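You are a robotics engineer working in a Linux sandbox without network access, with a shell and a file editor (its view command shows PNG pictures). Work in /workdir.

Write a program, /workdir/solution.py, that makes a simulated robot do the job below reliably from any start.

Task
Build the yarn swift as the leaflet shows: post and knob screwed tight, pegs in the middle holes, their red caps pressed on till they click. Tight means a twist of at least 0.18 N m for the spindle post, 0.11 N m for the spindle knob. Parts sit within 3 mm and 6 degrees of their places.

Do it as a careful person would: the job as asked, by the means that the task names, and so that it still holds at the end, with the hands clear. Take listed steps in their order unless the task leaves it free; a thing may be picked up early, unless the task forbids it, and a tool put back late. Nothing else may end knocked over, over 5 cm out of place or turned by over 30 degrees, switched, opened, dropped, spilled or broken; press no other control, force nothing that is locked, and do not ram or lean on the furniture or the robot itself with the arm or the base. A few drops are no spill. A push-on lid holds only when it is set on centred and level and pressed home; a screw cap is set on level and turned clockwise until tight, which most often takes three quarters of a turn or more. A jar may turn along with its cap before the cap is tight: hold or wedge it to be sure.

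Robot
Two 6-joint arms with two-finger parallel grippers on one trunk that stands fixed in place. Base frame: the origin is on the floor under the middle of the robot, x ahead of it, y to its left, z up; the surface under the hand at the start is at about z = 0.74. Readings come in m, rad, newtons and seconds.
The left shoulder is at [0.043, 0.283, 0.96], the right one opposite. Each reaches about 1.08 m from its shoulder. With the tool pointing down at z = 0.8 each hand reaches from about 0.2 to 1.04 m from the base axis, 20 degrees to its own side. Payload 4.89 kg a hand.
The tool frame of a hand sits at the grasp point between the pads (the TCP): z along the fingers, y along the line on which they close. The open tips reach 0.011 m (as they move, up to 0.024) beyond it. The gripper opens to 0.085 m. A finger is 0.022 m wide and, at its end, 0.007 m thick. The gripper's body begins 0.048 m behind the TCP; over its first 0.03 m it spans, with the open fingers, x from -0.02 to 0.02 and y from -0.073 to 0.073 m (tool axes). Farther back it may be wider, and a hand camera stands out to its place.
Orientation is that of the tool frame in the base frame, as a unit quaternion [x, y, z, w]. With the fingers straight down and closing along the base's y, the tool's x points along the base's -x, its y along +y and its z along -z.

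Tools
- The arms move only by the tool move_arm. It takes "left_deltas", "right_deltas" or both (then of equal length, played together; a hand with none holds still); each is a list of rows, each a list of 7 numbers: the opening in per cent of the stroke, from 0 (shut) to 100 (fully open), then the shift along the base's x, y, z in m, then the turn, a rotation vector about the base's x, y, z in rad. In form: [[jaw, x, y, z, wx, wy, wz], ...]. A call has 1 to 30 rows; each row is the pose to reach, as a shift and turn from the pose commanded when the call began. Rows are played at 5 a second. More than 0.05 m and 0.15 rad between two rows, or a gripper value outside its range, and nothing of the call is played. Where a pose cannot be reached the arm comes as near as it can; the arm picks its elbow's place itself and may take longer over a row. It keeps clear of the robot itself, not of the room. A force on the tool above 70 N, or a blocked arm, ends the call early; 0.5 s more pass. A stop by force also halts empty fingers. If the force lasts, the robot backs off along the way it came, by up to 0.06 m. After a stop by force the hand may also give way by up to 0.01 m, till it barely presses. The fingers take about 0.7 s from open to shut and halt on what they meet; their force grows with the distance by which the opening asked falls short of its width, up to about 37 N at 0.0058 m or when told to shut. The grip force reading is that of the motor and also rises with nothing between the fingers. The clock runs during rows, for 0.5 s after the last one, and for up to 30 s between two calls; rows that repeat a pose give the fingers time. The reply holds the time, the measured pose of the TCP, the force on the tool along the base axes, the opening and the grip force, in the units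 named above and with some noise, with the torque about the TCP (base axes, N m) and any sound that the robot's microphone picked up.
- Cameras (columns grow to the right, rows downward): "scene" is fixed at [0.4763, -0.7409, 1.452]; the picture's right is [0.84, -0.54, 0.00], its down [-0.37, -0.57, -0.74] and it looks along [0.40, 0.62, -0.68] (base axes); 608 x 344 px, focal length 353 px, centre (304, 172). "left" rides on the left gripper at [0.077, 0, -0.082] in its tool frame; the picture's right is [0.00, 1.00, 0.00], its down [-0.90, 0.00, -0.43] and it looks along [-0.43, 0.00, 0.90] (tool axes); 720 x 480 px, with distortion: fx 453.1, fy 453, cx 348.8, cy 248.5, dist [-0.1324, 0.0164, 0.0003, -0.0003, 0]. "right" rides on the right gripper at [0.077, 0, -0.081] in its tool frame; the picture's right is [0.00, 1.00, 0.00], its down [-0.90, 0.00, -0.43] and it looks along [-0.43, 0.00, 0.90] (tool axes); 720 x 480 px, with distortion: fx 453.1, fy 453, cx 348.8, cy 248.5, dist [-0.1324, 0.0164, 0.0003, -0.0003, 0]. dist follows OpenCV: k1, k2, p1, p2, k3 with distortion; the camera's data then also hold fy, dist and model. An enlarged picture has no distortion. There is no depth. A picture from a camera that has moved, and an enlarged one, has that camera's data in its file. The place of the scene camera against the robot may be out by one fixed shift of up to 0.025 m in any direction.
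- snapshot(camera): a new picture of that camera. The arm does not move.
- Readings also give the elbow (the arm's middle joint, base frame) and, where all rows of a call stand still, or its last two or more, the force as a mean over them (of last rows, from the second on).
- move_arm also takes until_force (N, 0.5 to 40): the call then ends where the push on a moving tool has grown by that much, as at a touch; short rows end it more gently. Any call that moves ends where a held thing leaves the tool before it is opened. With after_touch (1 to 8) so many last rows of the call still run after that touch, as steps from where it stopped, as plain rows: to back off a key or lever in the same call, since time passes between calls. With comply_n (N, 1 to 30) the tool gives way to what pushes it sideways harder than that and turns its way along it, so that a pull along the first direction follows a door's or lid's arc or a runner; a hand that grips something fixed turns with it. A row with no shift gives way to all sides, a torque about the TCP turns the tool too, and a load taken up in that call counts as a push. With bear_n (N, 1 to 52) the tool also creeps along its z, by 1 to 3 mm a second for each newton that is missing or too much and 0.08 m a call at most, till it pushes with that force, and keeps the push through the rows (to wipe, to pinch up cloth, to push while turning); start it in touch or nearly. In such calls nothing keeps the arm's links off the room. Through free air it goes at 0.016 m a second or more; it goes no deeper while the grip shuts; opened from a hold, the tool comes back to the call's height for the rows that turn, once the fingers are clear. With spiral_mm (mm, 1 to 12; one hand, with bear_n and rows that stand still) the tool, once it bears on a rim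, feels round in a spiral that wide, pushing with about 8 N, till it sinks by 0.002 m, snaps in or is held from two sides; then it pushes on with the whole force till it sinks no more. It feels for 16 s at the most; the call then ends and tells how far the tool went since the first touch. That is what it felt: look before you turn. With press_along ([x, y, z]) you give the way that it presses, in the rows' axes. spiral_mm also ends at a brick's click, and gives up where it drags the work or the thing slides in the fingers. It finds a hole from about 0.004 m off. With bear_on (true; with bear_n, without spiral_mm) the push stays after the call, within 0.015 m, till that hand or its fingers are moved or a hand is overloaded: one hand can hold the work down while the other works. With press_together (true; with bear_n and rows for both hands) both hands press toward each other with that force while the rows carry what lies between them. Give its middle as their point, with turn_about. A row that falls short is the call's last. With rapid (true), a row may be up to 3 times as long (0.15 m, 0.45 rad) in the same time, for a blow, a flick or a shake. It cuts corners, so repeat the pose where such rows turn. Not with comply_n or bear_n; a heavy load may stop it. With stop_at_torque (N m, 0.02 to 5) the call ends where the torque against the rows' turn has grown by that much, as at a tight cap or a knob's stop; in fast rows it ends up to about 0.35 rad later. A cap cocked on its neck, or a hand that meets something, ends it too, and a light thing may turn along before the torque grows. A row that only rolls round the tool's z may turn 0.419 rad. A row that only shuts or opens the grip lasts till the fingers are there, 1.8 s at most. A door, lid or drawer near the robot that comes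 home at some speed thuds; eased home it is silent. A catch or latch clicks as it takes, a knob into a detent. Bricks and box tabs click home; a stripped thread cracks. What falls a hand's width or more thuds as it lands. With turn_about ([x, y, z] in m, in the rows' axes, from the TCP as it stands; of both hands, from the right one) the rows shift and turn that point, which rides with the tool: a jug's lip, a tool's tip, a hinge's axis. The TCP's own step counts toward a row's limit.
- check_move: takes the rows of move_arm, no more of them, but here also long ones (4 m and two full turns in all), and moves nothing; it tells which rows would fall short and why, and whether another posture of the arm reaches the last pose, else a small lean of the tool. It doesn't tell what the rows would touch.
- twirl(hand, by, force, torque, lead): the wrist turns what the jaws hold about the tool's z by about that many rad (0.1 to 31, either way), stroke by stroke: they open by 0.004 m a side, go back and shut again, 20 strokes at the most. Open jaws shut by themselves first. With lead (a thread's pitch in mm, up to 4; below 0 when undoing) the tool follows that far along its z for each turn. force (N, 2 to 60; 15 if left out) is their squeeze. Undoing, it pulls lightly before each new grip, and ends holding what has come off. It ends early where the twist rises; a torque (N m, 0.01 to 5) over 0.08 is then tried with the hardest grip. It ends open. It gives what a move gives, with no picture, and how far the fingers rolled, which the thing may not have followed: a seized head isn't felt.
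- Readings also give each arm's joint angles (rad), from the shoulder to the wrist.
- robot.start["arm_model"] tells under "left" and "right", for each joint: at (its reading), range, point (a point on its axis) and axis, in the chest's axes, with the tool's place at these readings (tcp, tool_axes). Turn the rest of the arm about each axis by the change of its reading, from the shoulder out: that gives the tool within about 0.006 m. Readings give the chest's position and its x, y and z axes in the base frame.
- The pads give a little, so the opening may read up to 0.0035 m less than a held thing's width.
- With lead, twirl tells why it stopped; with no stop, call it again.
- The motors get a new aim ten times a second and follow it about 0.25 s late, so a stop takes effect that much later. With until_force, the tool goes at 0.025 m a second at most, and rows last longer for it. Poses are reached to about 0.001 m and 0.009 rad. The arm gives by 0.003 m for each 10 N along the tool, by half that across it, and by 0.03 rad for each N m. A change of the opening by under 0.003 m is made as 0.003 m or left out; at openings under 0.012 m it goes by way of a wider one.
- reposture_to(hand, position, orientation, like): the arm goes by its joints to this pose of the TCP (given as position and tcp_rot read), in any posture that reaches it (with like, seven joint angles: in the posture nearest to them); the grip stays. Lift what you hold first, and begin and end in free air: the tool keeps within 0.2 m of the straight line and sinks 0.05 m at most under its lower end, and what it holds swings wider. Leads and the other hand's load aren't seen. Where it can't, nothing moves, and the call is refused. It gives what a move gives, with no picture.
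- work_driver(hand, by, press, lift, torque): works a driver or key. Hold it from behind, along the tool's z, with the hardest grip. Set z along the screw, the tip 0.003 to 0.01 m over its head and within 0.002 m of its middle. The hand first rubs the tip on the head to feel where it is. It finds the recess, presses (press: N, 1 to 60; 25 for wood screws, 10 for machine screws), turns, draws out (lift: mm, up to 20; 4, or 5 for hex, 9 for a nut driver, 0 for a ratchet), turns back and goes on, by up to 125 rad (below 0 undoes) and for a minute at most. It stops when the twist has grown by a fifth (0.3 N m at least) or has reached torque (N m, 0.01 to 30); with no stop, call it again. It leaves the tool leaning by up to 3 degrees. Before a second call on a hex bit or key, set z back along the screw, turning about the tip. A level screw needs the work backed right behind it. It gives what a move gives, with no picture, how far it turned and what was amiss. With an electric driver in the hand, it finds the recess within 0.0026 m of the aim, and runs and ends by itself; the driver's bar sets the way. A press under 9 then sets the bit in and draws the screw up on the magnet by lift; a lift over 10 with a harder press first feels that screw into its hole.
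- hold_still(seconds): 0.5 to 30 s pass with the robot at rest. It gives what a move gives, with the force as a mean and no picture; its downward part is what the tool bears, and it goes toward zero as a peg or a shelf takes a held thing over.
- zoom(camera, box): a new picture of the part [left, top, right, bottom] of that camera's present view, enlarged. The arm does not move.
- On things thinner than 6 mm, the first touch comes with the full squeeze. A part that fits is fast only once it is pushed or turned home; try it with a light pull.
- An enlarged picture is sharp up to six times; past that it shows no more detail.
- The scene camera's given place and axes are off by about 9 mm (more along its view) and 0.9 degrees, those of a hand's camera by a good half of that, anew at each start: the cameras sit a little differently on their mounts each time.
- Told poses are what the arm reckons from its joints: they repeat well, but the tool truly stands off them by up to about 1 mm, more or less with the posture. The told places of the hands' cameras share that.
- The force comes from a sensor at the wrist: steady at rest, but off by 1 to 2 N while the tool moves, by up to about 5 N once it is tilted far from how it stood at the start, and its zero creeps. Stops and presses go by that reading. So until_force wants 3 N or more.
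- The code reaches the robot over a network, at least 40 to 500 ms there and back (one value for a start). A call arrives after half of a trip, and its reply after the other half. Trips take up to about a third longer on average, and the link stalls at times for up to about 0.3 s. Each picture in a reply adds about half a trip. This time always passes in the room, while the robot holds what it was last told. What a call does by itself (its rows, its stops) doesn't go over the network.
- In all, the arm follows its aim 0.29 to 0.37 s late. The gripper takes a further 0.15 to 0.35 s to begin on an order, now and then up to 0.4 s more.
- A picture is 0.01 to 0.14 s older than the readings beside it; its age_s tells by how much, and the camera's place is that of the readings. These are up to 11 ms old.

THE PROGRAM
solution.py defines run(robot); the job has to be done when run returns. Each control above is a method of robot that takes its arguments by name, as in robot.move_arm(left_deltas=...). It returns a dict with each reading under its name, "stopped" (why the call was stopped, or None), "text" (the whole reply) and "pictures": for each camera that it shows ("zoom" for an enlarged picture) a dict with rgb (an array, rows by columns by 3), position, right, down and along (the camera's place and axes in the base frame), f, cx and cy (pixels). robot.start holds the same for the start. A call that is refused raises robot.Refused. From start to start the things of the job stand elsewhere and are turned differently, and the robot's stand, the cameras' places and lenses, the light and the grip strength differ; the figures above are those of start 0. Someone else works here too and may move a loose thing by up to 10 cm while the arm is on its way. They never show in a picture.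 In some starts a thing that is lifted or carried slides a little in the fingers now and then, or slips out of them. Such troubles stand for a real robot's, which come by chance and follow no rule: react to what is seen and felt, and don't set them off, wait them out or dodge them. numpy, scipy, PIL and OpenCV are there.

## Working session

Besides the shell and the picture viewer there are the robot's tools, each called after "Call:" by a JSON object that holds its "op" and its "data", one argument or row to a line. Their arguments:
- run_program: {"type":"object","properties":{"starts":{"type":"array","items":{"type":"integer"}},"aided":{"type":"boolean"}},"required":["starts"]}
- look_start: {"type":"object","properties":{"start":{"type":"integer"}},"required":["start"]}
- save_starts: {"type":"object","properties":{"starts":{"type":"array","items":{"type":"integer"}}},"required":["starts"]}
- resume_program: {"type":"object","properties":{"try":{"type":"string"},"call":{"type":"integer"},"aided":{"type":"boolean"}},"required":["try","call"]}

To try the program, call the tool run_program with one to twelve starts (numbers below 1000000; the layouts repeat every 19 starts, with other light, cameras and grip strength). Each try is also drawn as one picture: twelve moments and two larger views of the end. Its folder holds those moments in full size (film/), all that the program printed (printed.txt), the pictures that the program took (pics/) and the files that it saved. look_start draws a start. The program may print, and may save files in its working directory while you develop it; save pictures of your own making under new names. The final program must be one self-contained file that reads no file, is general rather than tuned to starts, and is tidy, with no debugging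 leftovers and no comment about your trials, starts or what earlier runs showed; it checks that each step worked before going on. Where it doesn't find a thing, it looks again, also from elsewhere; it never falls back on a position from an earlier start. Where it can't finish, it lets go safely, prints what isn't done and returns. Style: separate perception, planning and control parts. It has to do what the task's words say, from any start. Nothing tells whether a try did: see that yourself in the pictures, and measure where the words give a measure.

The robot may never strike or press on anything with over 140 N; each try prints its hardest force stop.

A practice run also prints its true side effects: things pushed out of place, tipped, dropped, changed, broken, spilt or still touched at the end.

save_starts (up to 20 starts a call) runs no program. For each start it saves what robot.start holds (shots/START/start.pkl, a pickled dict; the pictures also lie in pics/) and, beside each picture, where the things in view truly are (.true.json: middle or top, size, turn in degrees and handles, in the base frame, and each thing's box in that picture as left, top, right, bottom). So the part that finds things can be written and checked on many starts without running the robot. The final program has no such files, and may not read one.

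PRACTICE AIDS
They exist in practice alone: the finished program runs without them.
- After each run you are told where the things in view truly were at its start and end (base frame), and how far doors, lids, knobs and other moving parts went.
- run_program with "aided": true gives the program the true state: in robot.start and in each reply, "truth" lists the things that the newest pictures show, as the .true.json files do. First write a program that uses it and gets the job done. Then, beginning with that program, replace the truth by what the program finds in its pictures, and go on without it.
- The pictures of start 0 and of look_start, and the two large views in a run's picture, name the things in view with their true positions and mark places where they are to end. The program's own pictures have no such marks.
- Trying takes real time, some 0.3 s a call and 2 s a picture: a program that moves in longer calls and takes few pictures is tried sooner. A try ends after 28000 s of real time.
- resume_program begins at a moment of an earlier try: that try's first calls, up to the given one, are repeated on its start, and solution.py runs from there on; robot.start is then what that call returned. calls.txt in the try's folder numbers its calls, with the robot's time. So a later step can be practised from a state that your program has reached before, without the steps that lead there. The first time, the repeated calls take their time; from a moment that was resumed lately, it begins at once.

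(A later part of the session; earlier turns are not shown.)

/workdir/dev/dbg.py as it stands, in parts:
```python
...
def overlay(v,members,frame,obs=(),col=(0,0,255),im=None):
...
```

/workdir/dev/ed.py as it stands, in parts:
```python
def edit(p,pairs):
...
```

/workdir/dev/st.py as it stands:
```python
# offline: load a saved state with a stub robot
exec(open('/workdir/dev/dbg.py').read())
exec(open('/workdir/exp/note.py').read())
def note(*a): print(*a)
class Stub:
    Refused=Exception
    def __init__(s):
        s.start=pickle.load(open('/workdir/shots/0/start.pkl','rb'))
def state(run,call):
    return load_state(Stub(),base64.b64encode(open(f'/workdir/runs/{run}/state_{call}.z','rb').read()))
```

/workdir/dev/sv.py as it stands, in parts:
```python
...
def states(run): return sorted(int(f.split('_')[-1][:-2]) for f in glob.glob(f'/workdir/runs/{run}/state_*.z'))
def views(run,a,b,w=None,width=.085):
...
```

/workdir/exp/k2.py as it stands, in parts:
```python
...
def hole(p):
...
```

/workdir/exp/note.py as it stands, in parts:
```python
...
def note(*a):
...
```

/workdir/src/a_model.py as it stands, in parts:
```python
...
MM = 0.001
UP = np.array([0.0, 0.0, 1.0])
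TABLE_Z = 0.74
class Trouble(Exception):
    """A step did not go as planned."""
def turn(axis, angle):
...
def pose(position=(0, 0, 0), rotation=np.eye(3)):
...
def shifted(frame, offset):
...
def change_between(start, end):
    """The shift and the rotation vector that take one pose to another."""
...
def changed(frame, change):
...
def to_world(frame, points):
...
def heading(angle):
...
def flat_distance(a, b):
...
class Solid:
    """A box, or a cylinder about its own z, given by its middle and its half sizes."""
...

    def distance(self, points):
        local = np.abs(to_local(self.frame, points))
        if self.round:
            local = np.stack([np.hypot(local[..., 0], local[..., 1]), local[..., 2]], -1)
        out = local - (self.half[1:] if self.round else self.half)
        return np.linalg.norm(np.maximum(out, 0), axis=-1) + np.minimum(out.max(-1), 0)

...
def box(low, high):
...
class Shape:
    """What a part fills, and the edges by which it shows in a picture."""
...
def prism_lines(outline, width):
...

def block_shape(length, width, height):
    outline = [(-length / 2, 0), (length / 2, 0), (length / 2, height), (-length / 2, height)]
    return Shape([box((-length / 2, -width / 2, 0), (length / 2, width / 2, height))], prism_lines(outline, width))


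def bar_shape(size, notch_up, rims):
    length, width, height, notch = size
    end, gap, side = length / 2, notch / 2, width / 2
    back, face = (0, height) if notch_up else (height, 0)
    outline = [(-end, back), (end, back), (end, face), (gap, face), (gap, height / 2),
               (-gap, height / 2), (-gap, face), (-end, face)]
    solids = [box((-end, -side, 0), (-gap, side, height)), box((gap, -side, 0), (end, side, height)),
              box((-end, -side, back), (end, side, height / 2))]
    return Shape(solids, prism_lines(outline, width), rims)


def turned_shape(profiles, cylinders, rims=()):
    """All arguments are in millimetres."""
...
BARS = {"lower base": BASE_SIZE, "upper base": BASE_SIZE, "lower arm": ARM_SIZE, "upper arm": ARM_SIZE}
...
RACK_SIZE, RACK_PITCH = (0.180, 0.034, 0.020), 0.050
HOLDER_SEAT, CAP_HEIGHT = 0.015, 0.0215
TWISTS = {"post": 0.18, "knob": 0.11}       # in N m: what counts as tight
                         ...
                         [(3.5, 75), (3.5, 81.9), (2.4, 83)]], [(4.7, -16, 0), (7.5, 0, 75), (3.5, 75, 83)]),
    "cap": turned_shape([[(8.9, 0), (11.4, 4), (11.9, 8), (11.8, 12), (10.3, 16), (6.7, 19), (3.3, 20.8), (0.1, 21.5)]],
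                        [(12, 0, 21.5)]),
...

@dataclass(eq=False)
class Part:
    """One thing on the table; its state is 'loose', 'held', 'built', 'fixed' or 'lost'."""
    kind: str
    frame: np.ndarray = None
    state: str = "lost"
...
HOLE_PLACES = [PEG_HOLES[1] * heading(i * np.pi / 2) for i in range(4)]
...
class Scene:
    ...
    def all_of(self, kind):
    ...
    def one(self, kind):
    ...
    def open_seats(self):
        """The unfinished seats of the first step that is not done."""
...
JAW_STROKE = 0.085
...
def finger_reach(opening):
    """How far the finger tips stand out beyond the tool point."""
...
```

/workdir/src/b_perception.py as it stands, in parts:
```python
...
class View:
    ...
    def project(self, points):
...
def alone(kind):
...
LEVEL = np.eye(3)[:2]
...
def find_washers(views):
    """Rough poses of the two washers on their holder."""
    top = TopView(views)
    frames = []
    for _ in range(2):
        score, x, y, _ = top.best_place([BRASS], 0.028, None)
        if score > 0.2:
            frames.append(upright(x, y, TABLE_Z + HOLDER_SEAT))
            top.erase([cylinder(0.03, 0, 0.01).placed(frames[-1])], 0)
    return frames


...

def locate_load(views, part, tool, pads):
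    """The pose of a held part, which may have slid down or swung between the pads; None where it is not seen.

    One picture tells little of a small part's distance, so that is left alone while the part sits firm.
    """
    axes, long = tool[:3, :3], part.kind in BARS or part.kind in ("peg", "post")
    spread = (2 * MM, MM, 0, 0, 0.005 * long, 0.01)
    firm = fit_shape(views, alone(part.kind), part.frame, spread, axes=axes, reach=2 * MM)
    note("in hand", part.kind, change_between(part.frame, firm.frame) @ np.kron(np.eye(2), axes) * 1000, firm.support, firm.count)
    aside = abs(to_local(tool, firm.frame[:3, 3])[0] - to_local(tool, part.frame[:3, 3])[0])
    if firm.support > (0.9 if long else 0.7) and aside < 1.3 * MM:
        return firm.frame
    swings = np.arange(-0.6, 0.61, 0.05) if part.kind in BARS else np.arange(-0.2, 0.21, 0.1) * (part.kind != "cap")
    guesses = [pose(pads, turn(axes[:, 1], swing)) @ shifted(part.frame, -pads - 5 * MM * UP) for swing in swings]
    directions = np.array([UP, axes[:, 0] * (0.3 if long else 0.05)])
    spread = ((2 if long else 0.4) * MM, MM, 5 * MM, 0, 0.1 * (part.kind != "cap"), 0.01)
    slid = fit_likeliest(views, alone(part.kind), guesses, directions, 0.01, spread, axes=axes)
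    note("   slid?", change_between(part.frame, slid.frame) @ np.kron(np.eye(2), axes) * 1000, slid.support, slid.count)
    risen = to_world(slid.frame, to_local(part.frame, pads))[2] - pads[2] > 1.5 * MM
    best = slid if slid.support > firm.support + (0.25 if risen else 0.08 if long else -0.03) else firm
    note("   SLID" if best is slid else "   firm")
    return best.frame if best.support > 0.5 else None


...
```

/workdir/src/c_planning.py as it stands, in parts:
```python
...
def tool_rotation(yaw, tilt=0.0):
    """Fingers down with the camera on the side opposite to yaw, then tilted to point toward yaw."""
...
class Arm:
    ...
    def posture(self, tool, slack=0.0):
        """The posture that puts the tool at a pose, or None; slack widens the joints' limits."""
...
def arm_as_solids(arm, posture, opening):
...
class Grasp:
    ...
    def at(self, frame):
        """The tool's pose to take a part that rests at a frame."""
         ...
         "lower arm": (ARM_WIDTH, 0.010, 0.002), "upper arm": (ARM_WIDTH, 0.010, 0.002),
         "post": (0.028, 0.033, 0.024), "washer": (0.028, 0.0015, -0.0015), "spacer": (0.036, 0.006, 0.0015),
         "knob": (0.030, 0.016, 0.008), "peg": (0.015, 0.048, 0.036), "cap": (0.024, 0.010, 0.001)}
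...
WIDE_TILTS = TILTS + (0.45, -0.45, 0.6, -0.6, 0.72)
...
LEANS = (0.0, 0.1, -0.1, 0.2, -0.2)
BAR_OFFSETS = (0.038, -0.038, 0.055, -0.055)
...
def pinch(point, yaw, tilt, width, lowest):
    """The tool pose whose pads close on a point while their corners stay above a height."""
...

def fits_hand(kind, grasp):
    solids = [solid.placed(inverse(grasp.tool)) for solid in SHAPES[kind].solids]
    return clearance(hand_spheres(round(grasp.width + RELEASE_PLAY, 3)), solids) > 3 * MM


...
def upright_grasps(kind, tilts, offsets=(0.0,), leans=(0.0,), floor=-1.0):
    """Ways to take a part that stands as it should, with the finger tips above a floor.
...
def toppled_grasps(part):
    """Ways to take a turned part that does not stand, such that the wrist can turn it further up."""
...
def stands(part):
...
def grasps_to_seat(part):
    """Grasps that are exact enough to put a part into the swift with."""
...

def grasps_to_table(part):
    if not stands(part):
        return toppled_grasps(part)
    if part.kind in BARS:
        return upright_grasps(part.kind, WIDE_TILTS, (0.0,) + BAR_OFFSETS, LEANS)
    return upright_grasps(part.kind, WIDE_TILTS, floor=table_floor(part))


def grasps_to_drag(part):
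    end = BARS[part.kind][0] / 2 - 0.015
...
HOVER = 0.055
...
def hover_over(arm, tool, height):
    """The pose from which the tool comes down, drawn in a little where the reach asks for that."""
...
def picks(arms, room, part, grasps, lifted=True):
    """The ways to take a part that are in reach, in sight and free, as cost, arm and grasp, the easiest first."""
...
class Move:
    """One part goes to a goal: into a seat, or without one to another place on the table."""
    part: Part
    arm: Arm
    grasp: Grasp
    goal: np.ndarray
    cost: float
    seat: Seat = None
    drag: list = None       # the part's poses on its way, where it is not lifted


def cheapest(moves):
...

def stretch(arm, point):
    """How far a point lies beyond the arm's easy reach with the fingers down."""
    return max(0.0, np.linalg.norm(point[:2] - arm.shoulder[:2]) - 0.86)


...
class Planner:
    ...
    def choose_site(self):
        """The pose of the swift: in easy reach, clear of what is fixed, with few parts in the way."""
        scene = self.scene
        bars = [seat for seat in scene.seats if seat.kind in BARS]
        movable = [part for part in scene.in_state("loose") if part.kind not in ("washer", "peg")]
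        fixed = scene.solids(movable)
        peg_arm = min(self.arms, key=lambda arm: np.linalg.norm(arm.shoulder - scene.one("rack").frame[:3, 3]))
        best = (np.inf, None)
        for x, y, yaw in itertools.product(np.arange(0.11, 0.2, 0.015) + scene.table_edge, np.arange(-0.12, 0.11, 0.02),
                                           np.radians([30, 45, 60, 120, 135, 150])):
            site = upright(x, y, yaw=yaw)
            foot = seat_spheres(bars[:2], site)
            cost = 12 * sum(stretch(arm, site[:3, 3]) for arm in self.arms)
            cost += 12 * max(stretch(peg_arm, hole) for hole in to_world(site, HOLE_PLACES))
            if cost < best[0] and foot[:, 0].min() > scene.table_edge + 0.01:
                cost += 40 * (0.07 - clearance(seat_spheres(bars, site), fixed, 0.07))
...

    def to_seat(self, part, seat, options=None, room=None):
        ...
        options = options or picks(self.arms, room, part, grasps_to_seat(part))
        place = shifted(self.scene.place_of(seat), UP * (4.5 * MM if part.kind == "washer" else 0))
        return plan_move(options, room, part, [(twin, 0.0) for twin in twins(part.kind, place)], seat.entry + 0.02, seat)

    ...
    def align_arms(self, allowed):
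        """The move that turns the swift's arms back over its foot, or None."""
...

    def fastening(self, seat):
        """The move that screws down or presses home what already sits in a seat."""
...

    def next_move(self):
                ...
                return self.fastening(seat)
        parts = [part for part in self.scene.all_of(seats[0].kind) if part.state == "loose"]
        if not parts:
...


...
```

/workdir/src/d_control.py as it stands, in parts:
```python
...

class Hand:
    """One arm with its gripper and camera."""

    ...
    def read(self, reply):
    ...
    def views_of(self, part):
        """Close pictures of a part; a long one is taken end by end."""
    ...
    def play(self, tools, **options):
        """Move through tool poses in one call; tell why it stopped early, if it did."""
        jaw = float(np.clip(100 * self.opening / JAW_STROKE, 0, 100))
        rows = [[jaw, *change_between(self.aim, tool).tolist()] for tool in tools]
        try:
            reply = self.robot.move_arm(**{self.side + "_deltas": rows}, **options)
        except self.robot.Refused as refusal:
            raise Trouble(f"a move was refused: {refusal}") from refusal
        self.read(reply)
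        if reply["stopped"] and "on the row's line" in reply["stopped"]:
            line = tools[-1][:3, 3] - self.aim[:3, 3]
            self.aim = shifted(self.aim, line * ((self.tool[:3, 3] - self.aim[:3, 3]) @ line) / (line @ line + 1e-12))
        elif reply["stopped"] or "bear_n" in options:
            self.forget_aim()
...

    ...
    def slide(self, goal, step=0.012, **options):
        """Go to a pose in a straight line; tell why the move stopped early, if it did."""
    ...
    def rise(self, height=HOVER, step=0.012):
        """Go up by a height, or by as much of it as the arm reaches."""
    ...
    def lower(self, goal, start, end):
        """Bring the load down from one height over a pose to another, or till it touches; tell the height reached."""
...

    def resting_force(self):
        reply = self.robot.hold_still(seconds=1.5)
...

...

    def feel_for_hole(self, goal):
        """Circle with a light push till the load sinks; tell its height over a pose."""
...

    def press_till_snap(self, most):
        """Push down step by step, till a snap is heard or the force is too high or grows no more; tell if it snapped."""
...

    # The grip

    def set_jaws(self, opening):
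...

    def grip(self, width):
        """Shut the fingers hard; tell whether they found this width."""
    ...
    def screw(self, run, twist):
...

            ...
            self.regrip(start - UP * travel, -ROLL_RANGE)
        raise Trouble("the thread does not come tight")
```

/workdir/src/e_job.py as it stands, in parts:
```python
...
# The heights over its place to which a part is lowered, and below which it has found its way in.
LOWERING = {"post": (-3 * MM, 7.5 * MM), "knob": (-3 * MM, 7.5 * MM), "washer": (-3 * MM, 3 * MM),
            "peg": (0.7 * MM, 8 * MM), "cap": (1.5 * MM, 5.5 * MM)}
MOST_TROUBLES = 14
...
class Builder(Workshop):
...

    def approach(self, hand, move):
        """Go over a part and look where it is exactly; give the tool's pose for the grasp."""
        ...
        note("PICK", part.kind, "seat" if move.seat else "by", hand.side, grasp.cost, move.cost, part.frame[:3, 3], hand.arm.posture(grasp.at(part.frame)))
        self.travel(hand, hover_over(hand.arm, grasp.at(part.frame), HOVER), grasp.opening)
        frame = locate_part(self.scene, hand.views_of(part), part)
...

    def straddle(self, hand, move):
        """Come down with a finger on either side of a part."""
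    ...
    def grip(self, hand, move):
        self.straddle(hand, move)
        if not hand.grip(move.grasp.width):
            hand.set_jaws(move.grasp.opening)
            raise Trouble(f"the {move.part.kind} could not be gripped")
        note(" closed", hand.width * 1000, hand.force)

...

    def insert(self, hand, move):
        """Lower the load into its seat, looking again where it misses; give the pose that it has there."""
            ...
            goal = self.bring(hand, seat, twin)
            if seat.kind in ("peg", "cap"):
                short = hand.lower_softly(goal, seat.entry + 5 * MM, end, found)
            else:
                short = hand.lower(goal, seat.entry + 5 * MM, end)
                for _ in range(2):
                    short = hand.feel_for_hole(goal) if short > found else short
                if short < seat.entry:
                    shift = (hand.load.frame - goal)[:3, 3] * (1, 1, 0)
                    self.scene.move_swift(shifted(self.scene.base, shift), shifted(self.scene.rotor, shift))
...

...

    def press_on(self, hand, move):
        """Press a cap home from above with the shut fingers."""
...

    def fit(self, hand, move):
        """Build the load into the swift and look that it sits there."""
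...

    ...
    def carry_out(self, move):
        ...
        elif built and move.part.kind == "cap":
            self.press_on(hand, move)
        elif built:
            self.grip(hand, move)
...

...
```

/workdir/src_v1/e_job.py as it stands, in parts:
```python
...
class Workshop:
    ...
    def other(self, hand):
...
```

View /tmp/a.png

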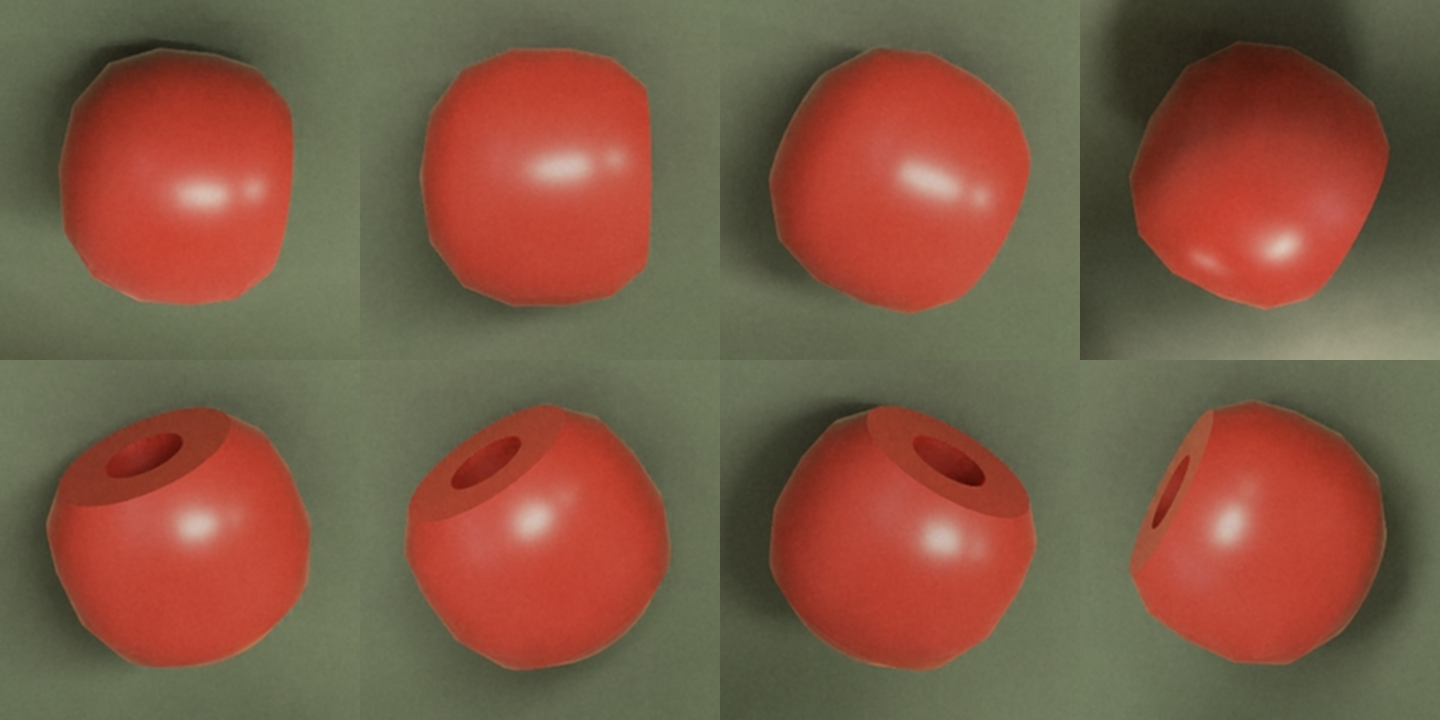

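```bash
cd /workdir && cat > /tmp/t3.py <<'EOF'
exec(open('/workdir/dev/sv.py').read())
run='047_start14'; w=state(run,states(run)[0]); D=np.array([heading(a)[:2] for a in np.arange(48)*np.pi/24]); data=[]
def support(v):
    r=cv2.GaussianBlur(v.rgb.astype(np.float32),(0,0),.7); m=(r[...,0]-r[...,1]); m=cv2.resize(m,None,fx=4,fy=4,interpolation=cv2.INTER_CUBIC)
    cs=cv2.findContours((m>35).astype(np.uint8),cv2.RETR_EXTERNAL,cv2.CHAIN_APPROX_NONE)[0]
    c=min([c for c in cs if len(c)>800],key=lambda c:np.linalg.norm(c.mean(0)[0]/4-v.size/2))[:,0]/4.-0.375
    return (c@D.T).max(0),c.mean(0)
def onplane(v,px,z):
    d=v.frame[:3,:3]@np.append((px-v.centre)/v.focal,1); return v.eye+d*(z-v.eye[2])/d[2]
A=np.linspace(0,2*np.pi,72)
def model(v,f,prof):
    P=np.array([[r*np.cos(a),r*np.sin(a),z] for r,z in prof for a in A])*MM
    return (v.project(to_world(f,P))@D.T).max(0)
def lie(x,y,yaw,tilt=0):
    R=turn(UP,yaw)@turn((0,1,0),np.pi/2+tilt); return pose(np.array([x,y,TABLE_Z+.012])-R@[0,0,.0107],R)
prof0=np.array([(8.1,0),(11.07,3.25),(12,7),(12,12.8),(9.95,17.5),(5.95,20.5),(0.1,21.5)])
x0=[]
for c in (687,700,726,768,811,896,922,948):
    v=views(run,c,c,w)[0]; s,mid=support(v); p=onplane(v,mid,TABLE_Z+.012)
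    best=min((least_squares(lambda q:model(v,lie(*q),prof0)-s,[p[0],p[1],yaw],x_scale=[MM,MM,.1]) for yaw in np.arange(8)*np.pi/4),key=lambda r:r.cost)
    data.append((v,s)); x0+=list(best.x); print(c,best.x,np.sqrt(2*best.cost/48))
def prof(q): return np.array([(q[0],0),(q[1],q[2]),(q[3],q[4]),(q[5],q[6]),(q[7],q[8]),(q[9],q[10]),(.1,q[11])])
def res(q): return np.concatenate([model(v,lie(*q[12+3*i:15+3*i]),prof(q))-s for i,(v,s) in enumerate(data)])
r=least_squares(res,[8.1,11.07,3.25,12,7,12,12.8,9.95,17.5,5.95,20.5,21.5]+x0,x_scale=[1]*12+[MM,MM,.1]*8)
print(prof(r.x),np.sqrt(np.mean(r.fun**2)))
EOF
python3 /tmp/t3.py
```

```text
687 [ 1.06 -0.3   4.65] 3.8742647521687257
700 [ 0.89 -0.45  4.47] 2.7966622229828486
726 [ 0.9  -0.45  4.52] 2.6980665674664848
768 [ 0.71 -0.29  0.41] 4.0970875287285295
811 [ 0.69 -0.48  0.12] 2.492473324698832
896 [ 0.68 -0.48  6.07] 2.6748580763189085
922 [ 0.68 -0.48 -0.25] 2.7202137220202967
948 [ 0.68 -0.48  6.1 ] 3.031740245786172
[[ 8.38  0.  ]
 [10.87  3.09]
 [11.65  6.88]
 [11.63 11.92]
 [ 9.81 16.42]
 [ 6.24 19.15]
 [ 0.1  20.45]] 0.8876281969162383
```

```bash
cd /workdir && grep -n "PICK washer" runs/047_start5/log.txt; cat > /tmp/t4.py <<'EOF'
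exec(open('/workdir/dev/sv.py').read())
run='047_start5'; w=state(run,states(run)[0]); vs=[v for v in views(run,20,60,w) if v.lens[0]==0]; print([v.call for v in vs])
h=w.scene.one('holder'); ims=[]
for v in [vs[i] for i in (0,1,2,6,7,9)]: ims.append(overlay(v,alone('holder'),h.frame))
cv2.imwrite('/tmp/a.png',cv2.resize(np.vstack([np.hstack(ims[:3]),np.hstack(ims[3:])])[...,::-1],None,fx=.66,fy=.66,interpolation=cv2.INTER_AREA))
EOF
python3 /tmp/t4.py
```

```text
75:201 PICK washer seat left 0.0 0.8 [0.8  0.26 0.76] [-0.04  0.85  1.31  0.    0.   -0.04]
120:285 PICK washer seat left 0.0 0.987 [0.86 0.26 0.76] [-0.03  0.98  1.05  0.    0.   -0.03]
[20, 22, 24, 26, 28, 30, 32, 34, 38, 40, 42, 44, 46, 48, 50, 52, 54, 60]
```

View /tmp/a.png

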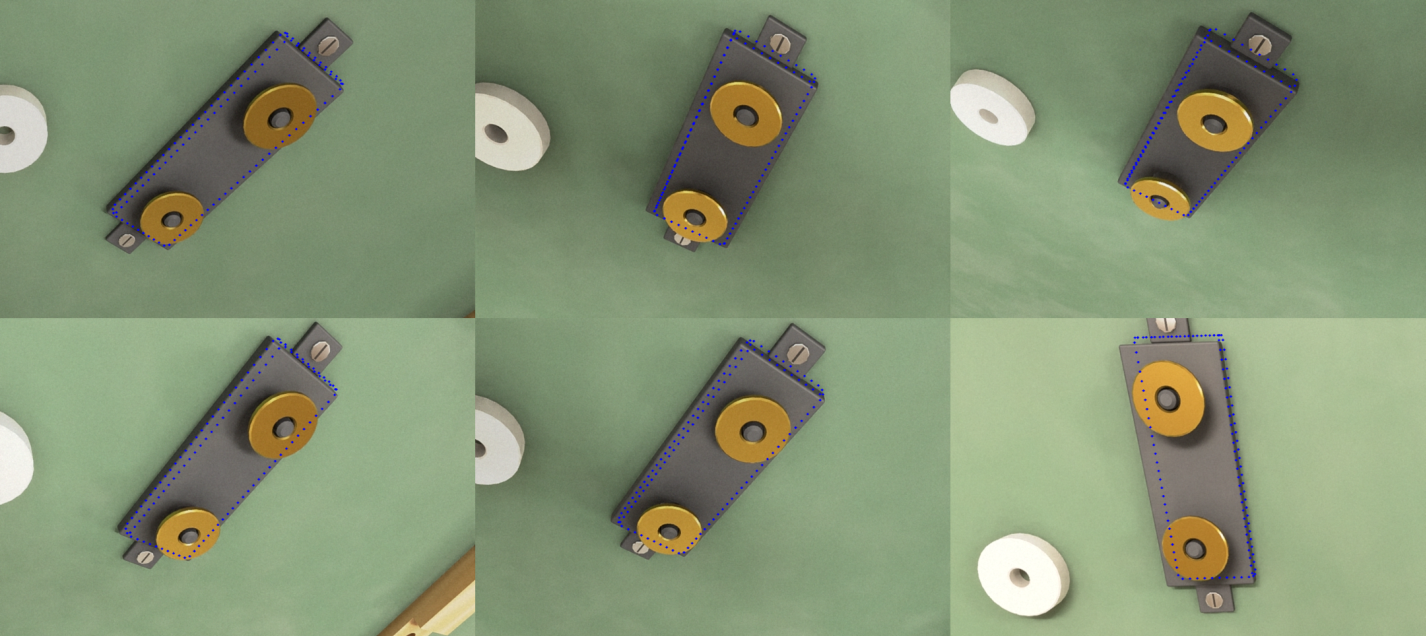

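```bash
cd /workdir && cat > /tmp/e3.py <<'EOF'
exec(open('dev/ed.py').read())
edit('src/a_model.py',[
(('def block_shape(','def bar_shape('),'''def fixture_shape(length, width, height):
    """A block that is screwed to the table by a tab at either end."""
    end, side = length / 2, width / 2
    solids = [box((-end, -side, 0), (end, side, height)), box((-end - 0.016, -8 * MM, 0), (end + 0.016, 8 * MM, 4 * MM))]
    return Shape(solids, prism_lines([(-end, 0), (end, 0), (end, height), (-end, height)], width))


'''),
("HOLDER_SEAT, CAP_HEIGHT = 0.015, 0.0215","HOLDER_SEAT, CAP_HEIGHT = 0.015, 0.021"),
(('    "cap": turned_shape(','}\n\n\n@dataclass(eq=False)\nclass Part'),'''    "cap": turned_shape([[(8.5, 0), (11.1, 3.15), (11.9, 7), (11.9, 12.2), (10, 16.8), (6.4, 19.6), (0.1, 21)]],
                        [(12, 0, 21)], [(3.6, 0)]),
    "rack": fixture_shape(*RACK_SIZE),
    "holder": fixture_shape(0.098, 0.040, 0.006),
'''),
])
edit('src/c_planning.py',[
('(0.028, 0.0015, -0.0015), "spacer"','(0.028, 0.0015, -0.005), "spacer"'),
('''def grasps_to_table(part):
    if not stands(part):
        return toppled_grasps(part)
    if part.kind in BARS:
        return upright_grasps(part.kind, WIDE_TILTS, (0.0,) + BAR_OFFSETS, LEANS)
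''','''def grasps_to_table(part):
    """Grasps that are good for carrying a part; a bar gives too little hold in the middle of an open notch."""
    if not stands(part):
        return toppled_grasps(part)
    if part.kind in BARS:
        shoulder = BARS[part.kind][3] / 2
        middle = (shoulder, -shoulder) if part.kind.startswith("lower") else (0.0,)
        return upright_grasps(part.kind, WIDE_TILTS, middle + BAR_OFFSETS, LEANS)
'''),
('''    drag: list = None       # the part's poses on its way, where it is not lifted
''','''    drag: list = None       # the part's poses on its way, where it is not lifted
    partner: "Move" = None      # what the other hand does at the same time
'''),
('UP * (4.5 * MM if part.kind == "washer" else 0)','UP * (8 * MM if part.kind == "washer" else 0)'),
(('    def fastening(self, seat):','        parts = [part for part in self.scene.all_of(seats[0].kind)'),'''    def ways_to(self, seat, arms, obstacles=()):
        """Moves that bring a hand to the part that sits in a seat, the easiest first."""
        room = self.room([seat.part], obstacles)
        for cost, arm, grasp in picks(arms, room, seat.part, grasps_to_seat(seat.part), lifted=False):
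            yield Move(seat.part, arm, grasp, seat.part.frame, cost, seat)

    def pressing(self, seat):
        """The move that presses a cap and the opposite one with both hands, which keeps the arms level; or None."""
        opposite = max(self.scene.steps[-1], key=lambda other: flat_distance(other.place, seat.place))
        left, right = sorted((seat, opposite), key=lambda one: -one.part.frame[1, 3])
        for move in itertools.islice(self.ways_to(left, self.arms[:1]), 20):
            tool = move.grasp.at(left.part.frame)
            taken = [solid.grown(0.025) for stop in (tool, hover_over(move.arm, tool, HOVER))
                     for solid in arm_as_solids(move.arm, move.arm.posture(stop), move.grasp.opening)]
            if partner := next(self.ways_to(right, self.arms[1:], taken), None):
                return replace(move, partner=partner)
        return None

    def fastening(self, seat):
        """The move that screws down or presses home what already sits in a seat."""
        if move := (seat.kind == "cap" and self.pressing(seat)) or next(self.ways_to(seat, self.arms), None):
            return move
        raise Trouble(f"there is no way to get at the {seat.kind}")

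    def next_move(self):
        """The move that takes the job on, or None when it is done."""
        unfinished = self.scene.open_seats()
        if not unfinished:
            return self.align_arms(0.075)
        seats = [seat for seat in unfinished if seat.part is None]
        if not seats:
            return self.fastening(unfinished[0])
'''),
('''            cost += 12 * max(stretch(peg_arm, hole) for hole in to_world(site, HOLE_PLACES))
''','''            holes = sorted(to_world(site, HOLE_PLACES), key=lambda hole: -hole[1])
            cost += 12 * max(stretch(peg_arm, hole) for hole in holes)
            cost += 12 * max(stretch(arm, hole, 0.84) for arm, hole in zip(np.repeat(self.arms, 2), holes))
'''),
('''def stretch(arm, point):
    """How far a point lies beyond the arm's easy reach with the fingers down."""
    return max(0.0, np.linalg.norm(point[:2] - arm.shoulder[:2]) - 0.86)''','''def stretch(arm, point, reach=0.86):
    """How far a point lies beyond the arm's easy reach with the fingers down."""
    return max(0.0, np.linalg.norm(point[:2] - arm.shoulder[:2]) - reach)'''),
('''def fits_hand(''','''def poke(point, rotation):
    """The tool pose whose shut finger tips rest on a point, near their lowest edge."""
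    toward_corner = np.clip(-0.03 * rotation[2, 0], -6 * MM, 6 * MM)
    return pose(point - rotation @ (toward_corner, 0, finger_reach(0.0)), rotation)


def fits_hand('''),
])
edit('src/a_model.py',[
('''    def distance(self, points):''','''    def grown(self, margin):
        return Solid(self.frame, self.half + margin, self.round)

    def distance(self, points):'''),
])
edit('src/d_control.py',[
(('''        """Move through tool poses in one call;''','''        self.read(reply)
        if reply["stopped"] and "on the'''),'''        """Move through tool poses in one call; tell why it stopped early, if it did."""
        return self.arrive(move_arms(self.robot, self.rows(tools), options), tools, "bear_n" in options)

    def rows(self, tools):
        jaw = float(np.clip(100 * self.opening / JAW_STROKE, 0, 100))
        return {self.side + "_deltas": [[jaw, *change_between(self.aim, tool).tolist()] for tool in tools]}

    def arrive(self, reply, tools, crept=False):
        """Take in how a move through tool poses has ended."""
'''),
('elif reply["stopped"] or "bear_n" in options:','elif reply["stopped"] or crept:'),
('''class Hand:
''','''def move_arms(robot, rows, options):
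    try:
        return robot.move_arm(**rows, **options)
    except robot.Refused as refusal:
        raise Trouble(f"a move was refused: {refusal}") from refusal


class Hand:
'''),
(('    def resting_force(self):','    def feel_for_hole('),''),
(('    def press_till_snap(self, most):','    # The grip'),''),
('''        raise Trouble("the thread does not come tight")
''','''        raise Trouble("the thread does not come tight")


def slide_together(hands, goals, step):
    """Take hands to their goals in straight lines, in step with each other."""
    changes = [change_between(hand.aim, goal) for hand, goal in zip(hands, goals)]
    count = min(int(max(np.linalg.norm(change[:3]) for change in changes) / step) + 1, 28)
    shares = [*np.arange(1, count + 1) / count, 1.0]
    ways = [[changed(hand.aim, change * share) for share in shares] for hand, change in zip(hands, changes)]
    rows = {name: deltas for hand, way in zip(hands, ways) for name, deltas in hand.rows(way).items()}
    reply = move_arms(hands[0].robot, rows, {})
    for hand, way in zip(hands, ways):
        hand.in_free_air = False
        hand.arrive(reply, way)


def press_till_snaps(hands, tops, count, most):
    """Push down from the poses of first touch until so many snaps are heard or a force is reached, then ease off.

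    Tells how many snaps were heard.
    """
    def go_to(height, step):
        slide_together(hands, [shifted(top, UP * height) for top in tops], step)

    go_to(4 * MM, 4 * MM)
    hands[0].sounds, idle = "", [hand.force[2] for hand in hands]
    for height in np.arange(1, -30, -1.5) * MM:
        go_to(height, 2 * MM)
        force = max(hand.force[2] - zero for hand, zero in zip(hands, idle))
        sunk = max(top[2, 3] - hand.tool[2, 3] for hand, top in zip(hands, tops))
        note(" press", height * 1000, np.array([[hand.force[2] - zero, (hand.tool - top)[2, 3] * 1000] for hand, zero, top in zip(hands, idle, tops)]).ravel())
        if hands[0].sounds.count("snap") >= count or force > most or sunk > 0.018:
            break
    go_to(8 * MM, 1.5 * MM)
    return hands[0].sounds.count("snap")
'''),
])
edit('src/e_job.py',[
('"washer": (-3 * MM, 3 * MM),','"washer": (-3 * MM, 8 * MM),'),
('"peg": (0.7 * MM, 8 * MM), "cap": (1.5 * MM, 5.5 * MM)}','"peg": (0.7 * MM, 8 * MM), "cap": (1.8 * MM, 5.5 * MM)}'),
('''    def approach(self, hand, move):''','''    def approach(self, hand, move, parking=True):'''),
('hover_over(hand.arm, grasp.at(part.frame), HOVER), grasp.opening)','hover_over(hand.arm, grasp.at(part.frame), HOVER), grasp.opening, parking)'),
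('''        self.straddle(hand, move)
        if not hand.grip(''','''        self.straddle(hand, move)
        if move.part.kind == "washer" and move.part.frame[2, 3] < TABLE_Z + 3 * MM:
            hand.slide(shifted(hand.aim, -UP * 6 * MM), 1.5 * MM, until_force=3)
            note(" touched", (hand.tool - move.grasp.at(move.part.frame))[2, 3] * 1000, hand.force)
        if not hand.grip('''),
(('''            if seat.kind in ("peg", "cap"):
                short = hand.lower_softly''','''                for _ in range(2):'''),'''            short = hand.lower(goal, seat.entry + 5 * MM, end)
            if seat.kind in ("peg", "cap"):
                self.level_off(hand, shifted(goal, UP * end))
            else:
'''),
('''    def insert(self, hand, move):''','''    def level_off(self, hand, goal):
        """Raise a load that has slid down on its way in, so that it does not hold the swift's arm down."""
        frame = locate_load(hand.views_of(hand.load), hand.load, hand.tool, hand.pads, self.scene.solids())
        if frame is not None and frame[2, 3] < hand.load.frame[2, 3] - 2 * MM:
            note(" LEVEL OFF", (frame - hand.load.frame)[:3, 3] * 1000)
            hand.slide(shifted(hand.aim, UP * (goal[2, 3] - frame[2, 3])), 1.5 * MM)

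    def insert(self, hand, move):'''),
(('    def press_on(self, hand, move):','    def fit(self, hand, move):'),'''    def press_on(self, moves):
        """Press caps home from above with shut fingers, all at once."""
        hands, tops = [self.hands[move.arm.side] for move in moves], []
        for hand, move in zip(hands, moves):
            tool = self.approach(hand, move, parking=hand is hands[0])
            tops.append(poke(to_world(move.part.frame, (0, 0, CAP_HEIGHT)), tool[:3, :3]))
            hand.set_jaws(0.0)
        loose = [move.seat for move in moves if not move.seat.fast]
        snaps = press_till_snaps(hands, tops, len(loose), 42)
        for seat in loose[:snaps]:
            seat.fast = True
        for hand in hands:
            hand.rise(0.03)
        if snaps < len(loose):
            raise Trouble("a cap does not click")

'''),
("            self.press_on(hand, move)\n","            self.press_on([move, move.partner] if move.partner else [move])\n"),
])
edit('src/b_perception.py',[
("def locate_load(views, part, tool, pads):","def locate_load(views, part, tool, pads, obstacles=()):"),
("part.frame, spread, axes=axes, reach=2 * MM)","part.frame, spread, obstacles, axes, reach=2 * MM)"),
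("guesses, directions, 0.01, spread, axes=axes)","guesses, directions, 0.01, spread, obstacles, axes)"),
])
EOF
python3 /tmp/e3.py && ./build.sh exp/note.py exp/go.py && python3 - <<'EOF'
exec(open('/workdir/dev/dbg.py').read())
for t in (0,.15,.3,-.3):
    R=tool_rotation(0,t); T=poke(np.zeros(3),R); c=to_world(T,[[x,0,finger_reach(0)] for x in(-.011,.011)]); print(t,c*1000, pinch(np.zeros(3),0,t,.024,-.009)[:3,3]*1000)
EOF
```

```text
0 [[ 11.   0.   0.]
 [-11.   0.   0.]] [ 0.    0.   14.91]
0.15 [[15.31  0.    2.31]
 [-6.44  0.   -0.97]] [-0.64  0.   16.29]
0.3 [[16.24  0.    5.02]
 [-4.78  0.   -1.48]] [-1.52  0.   17.1 ]
-0.3 [[  4.78   0.    -1.48]
 [-16.24   0.     5.02]] [ 1.52  0.   17.1 ]
```

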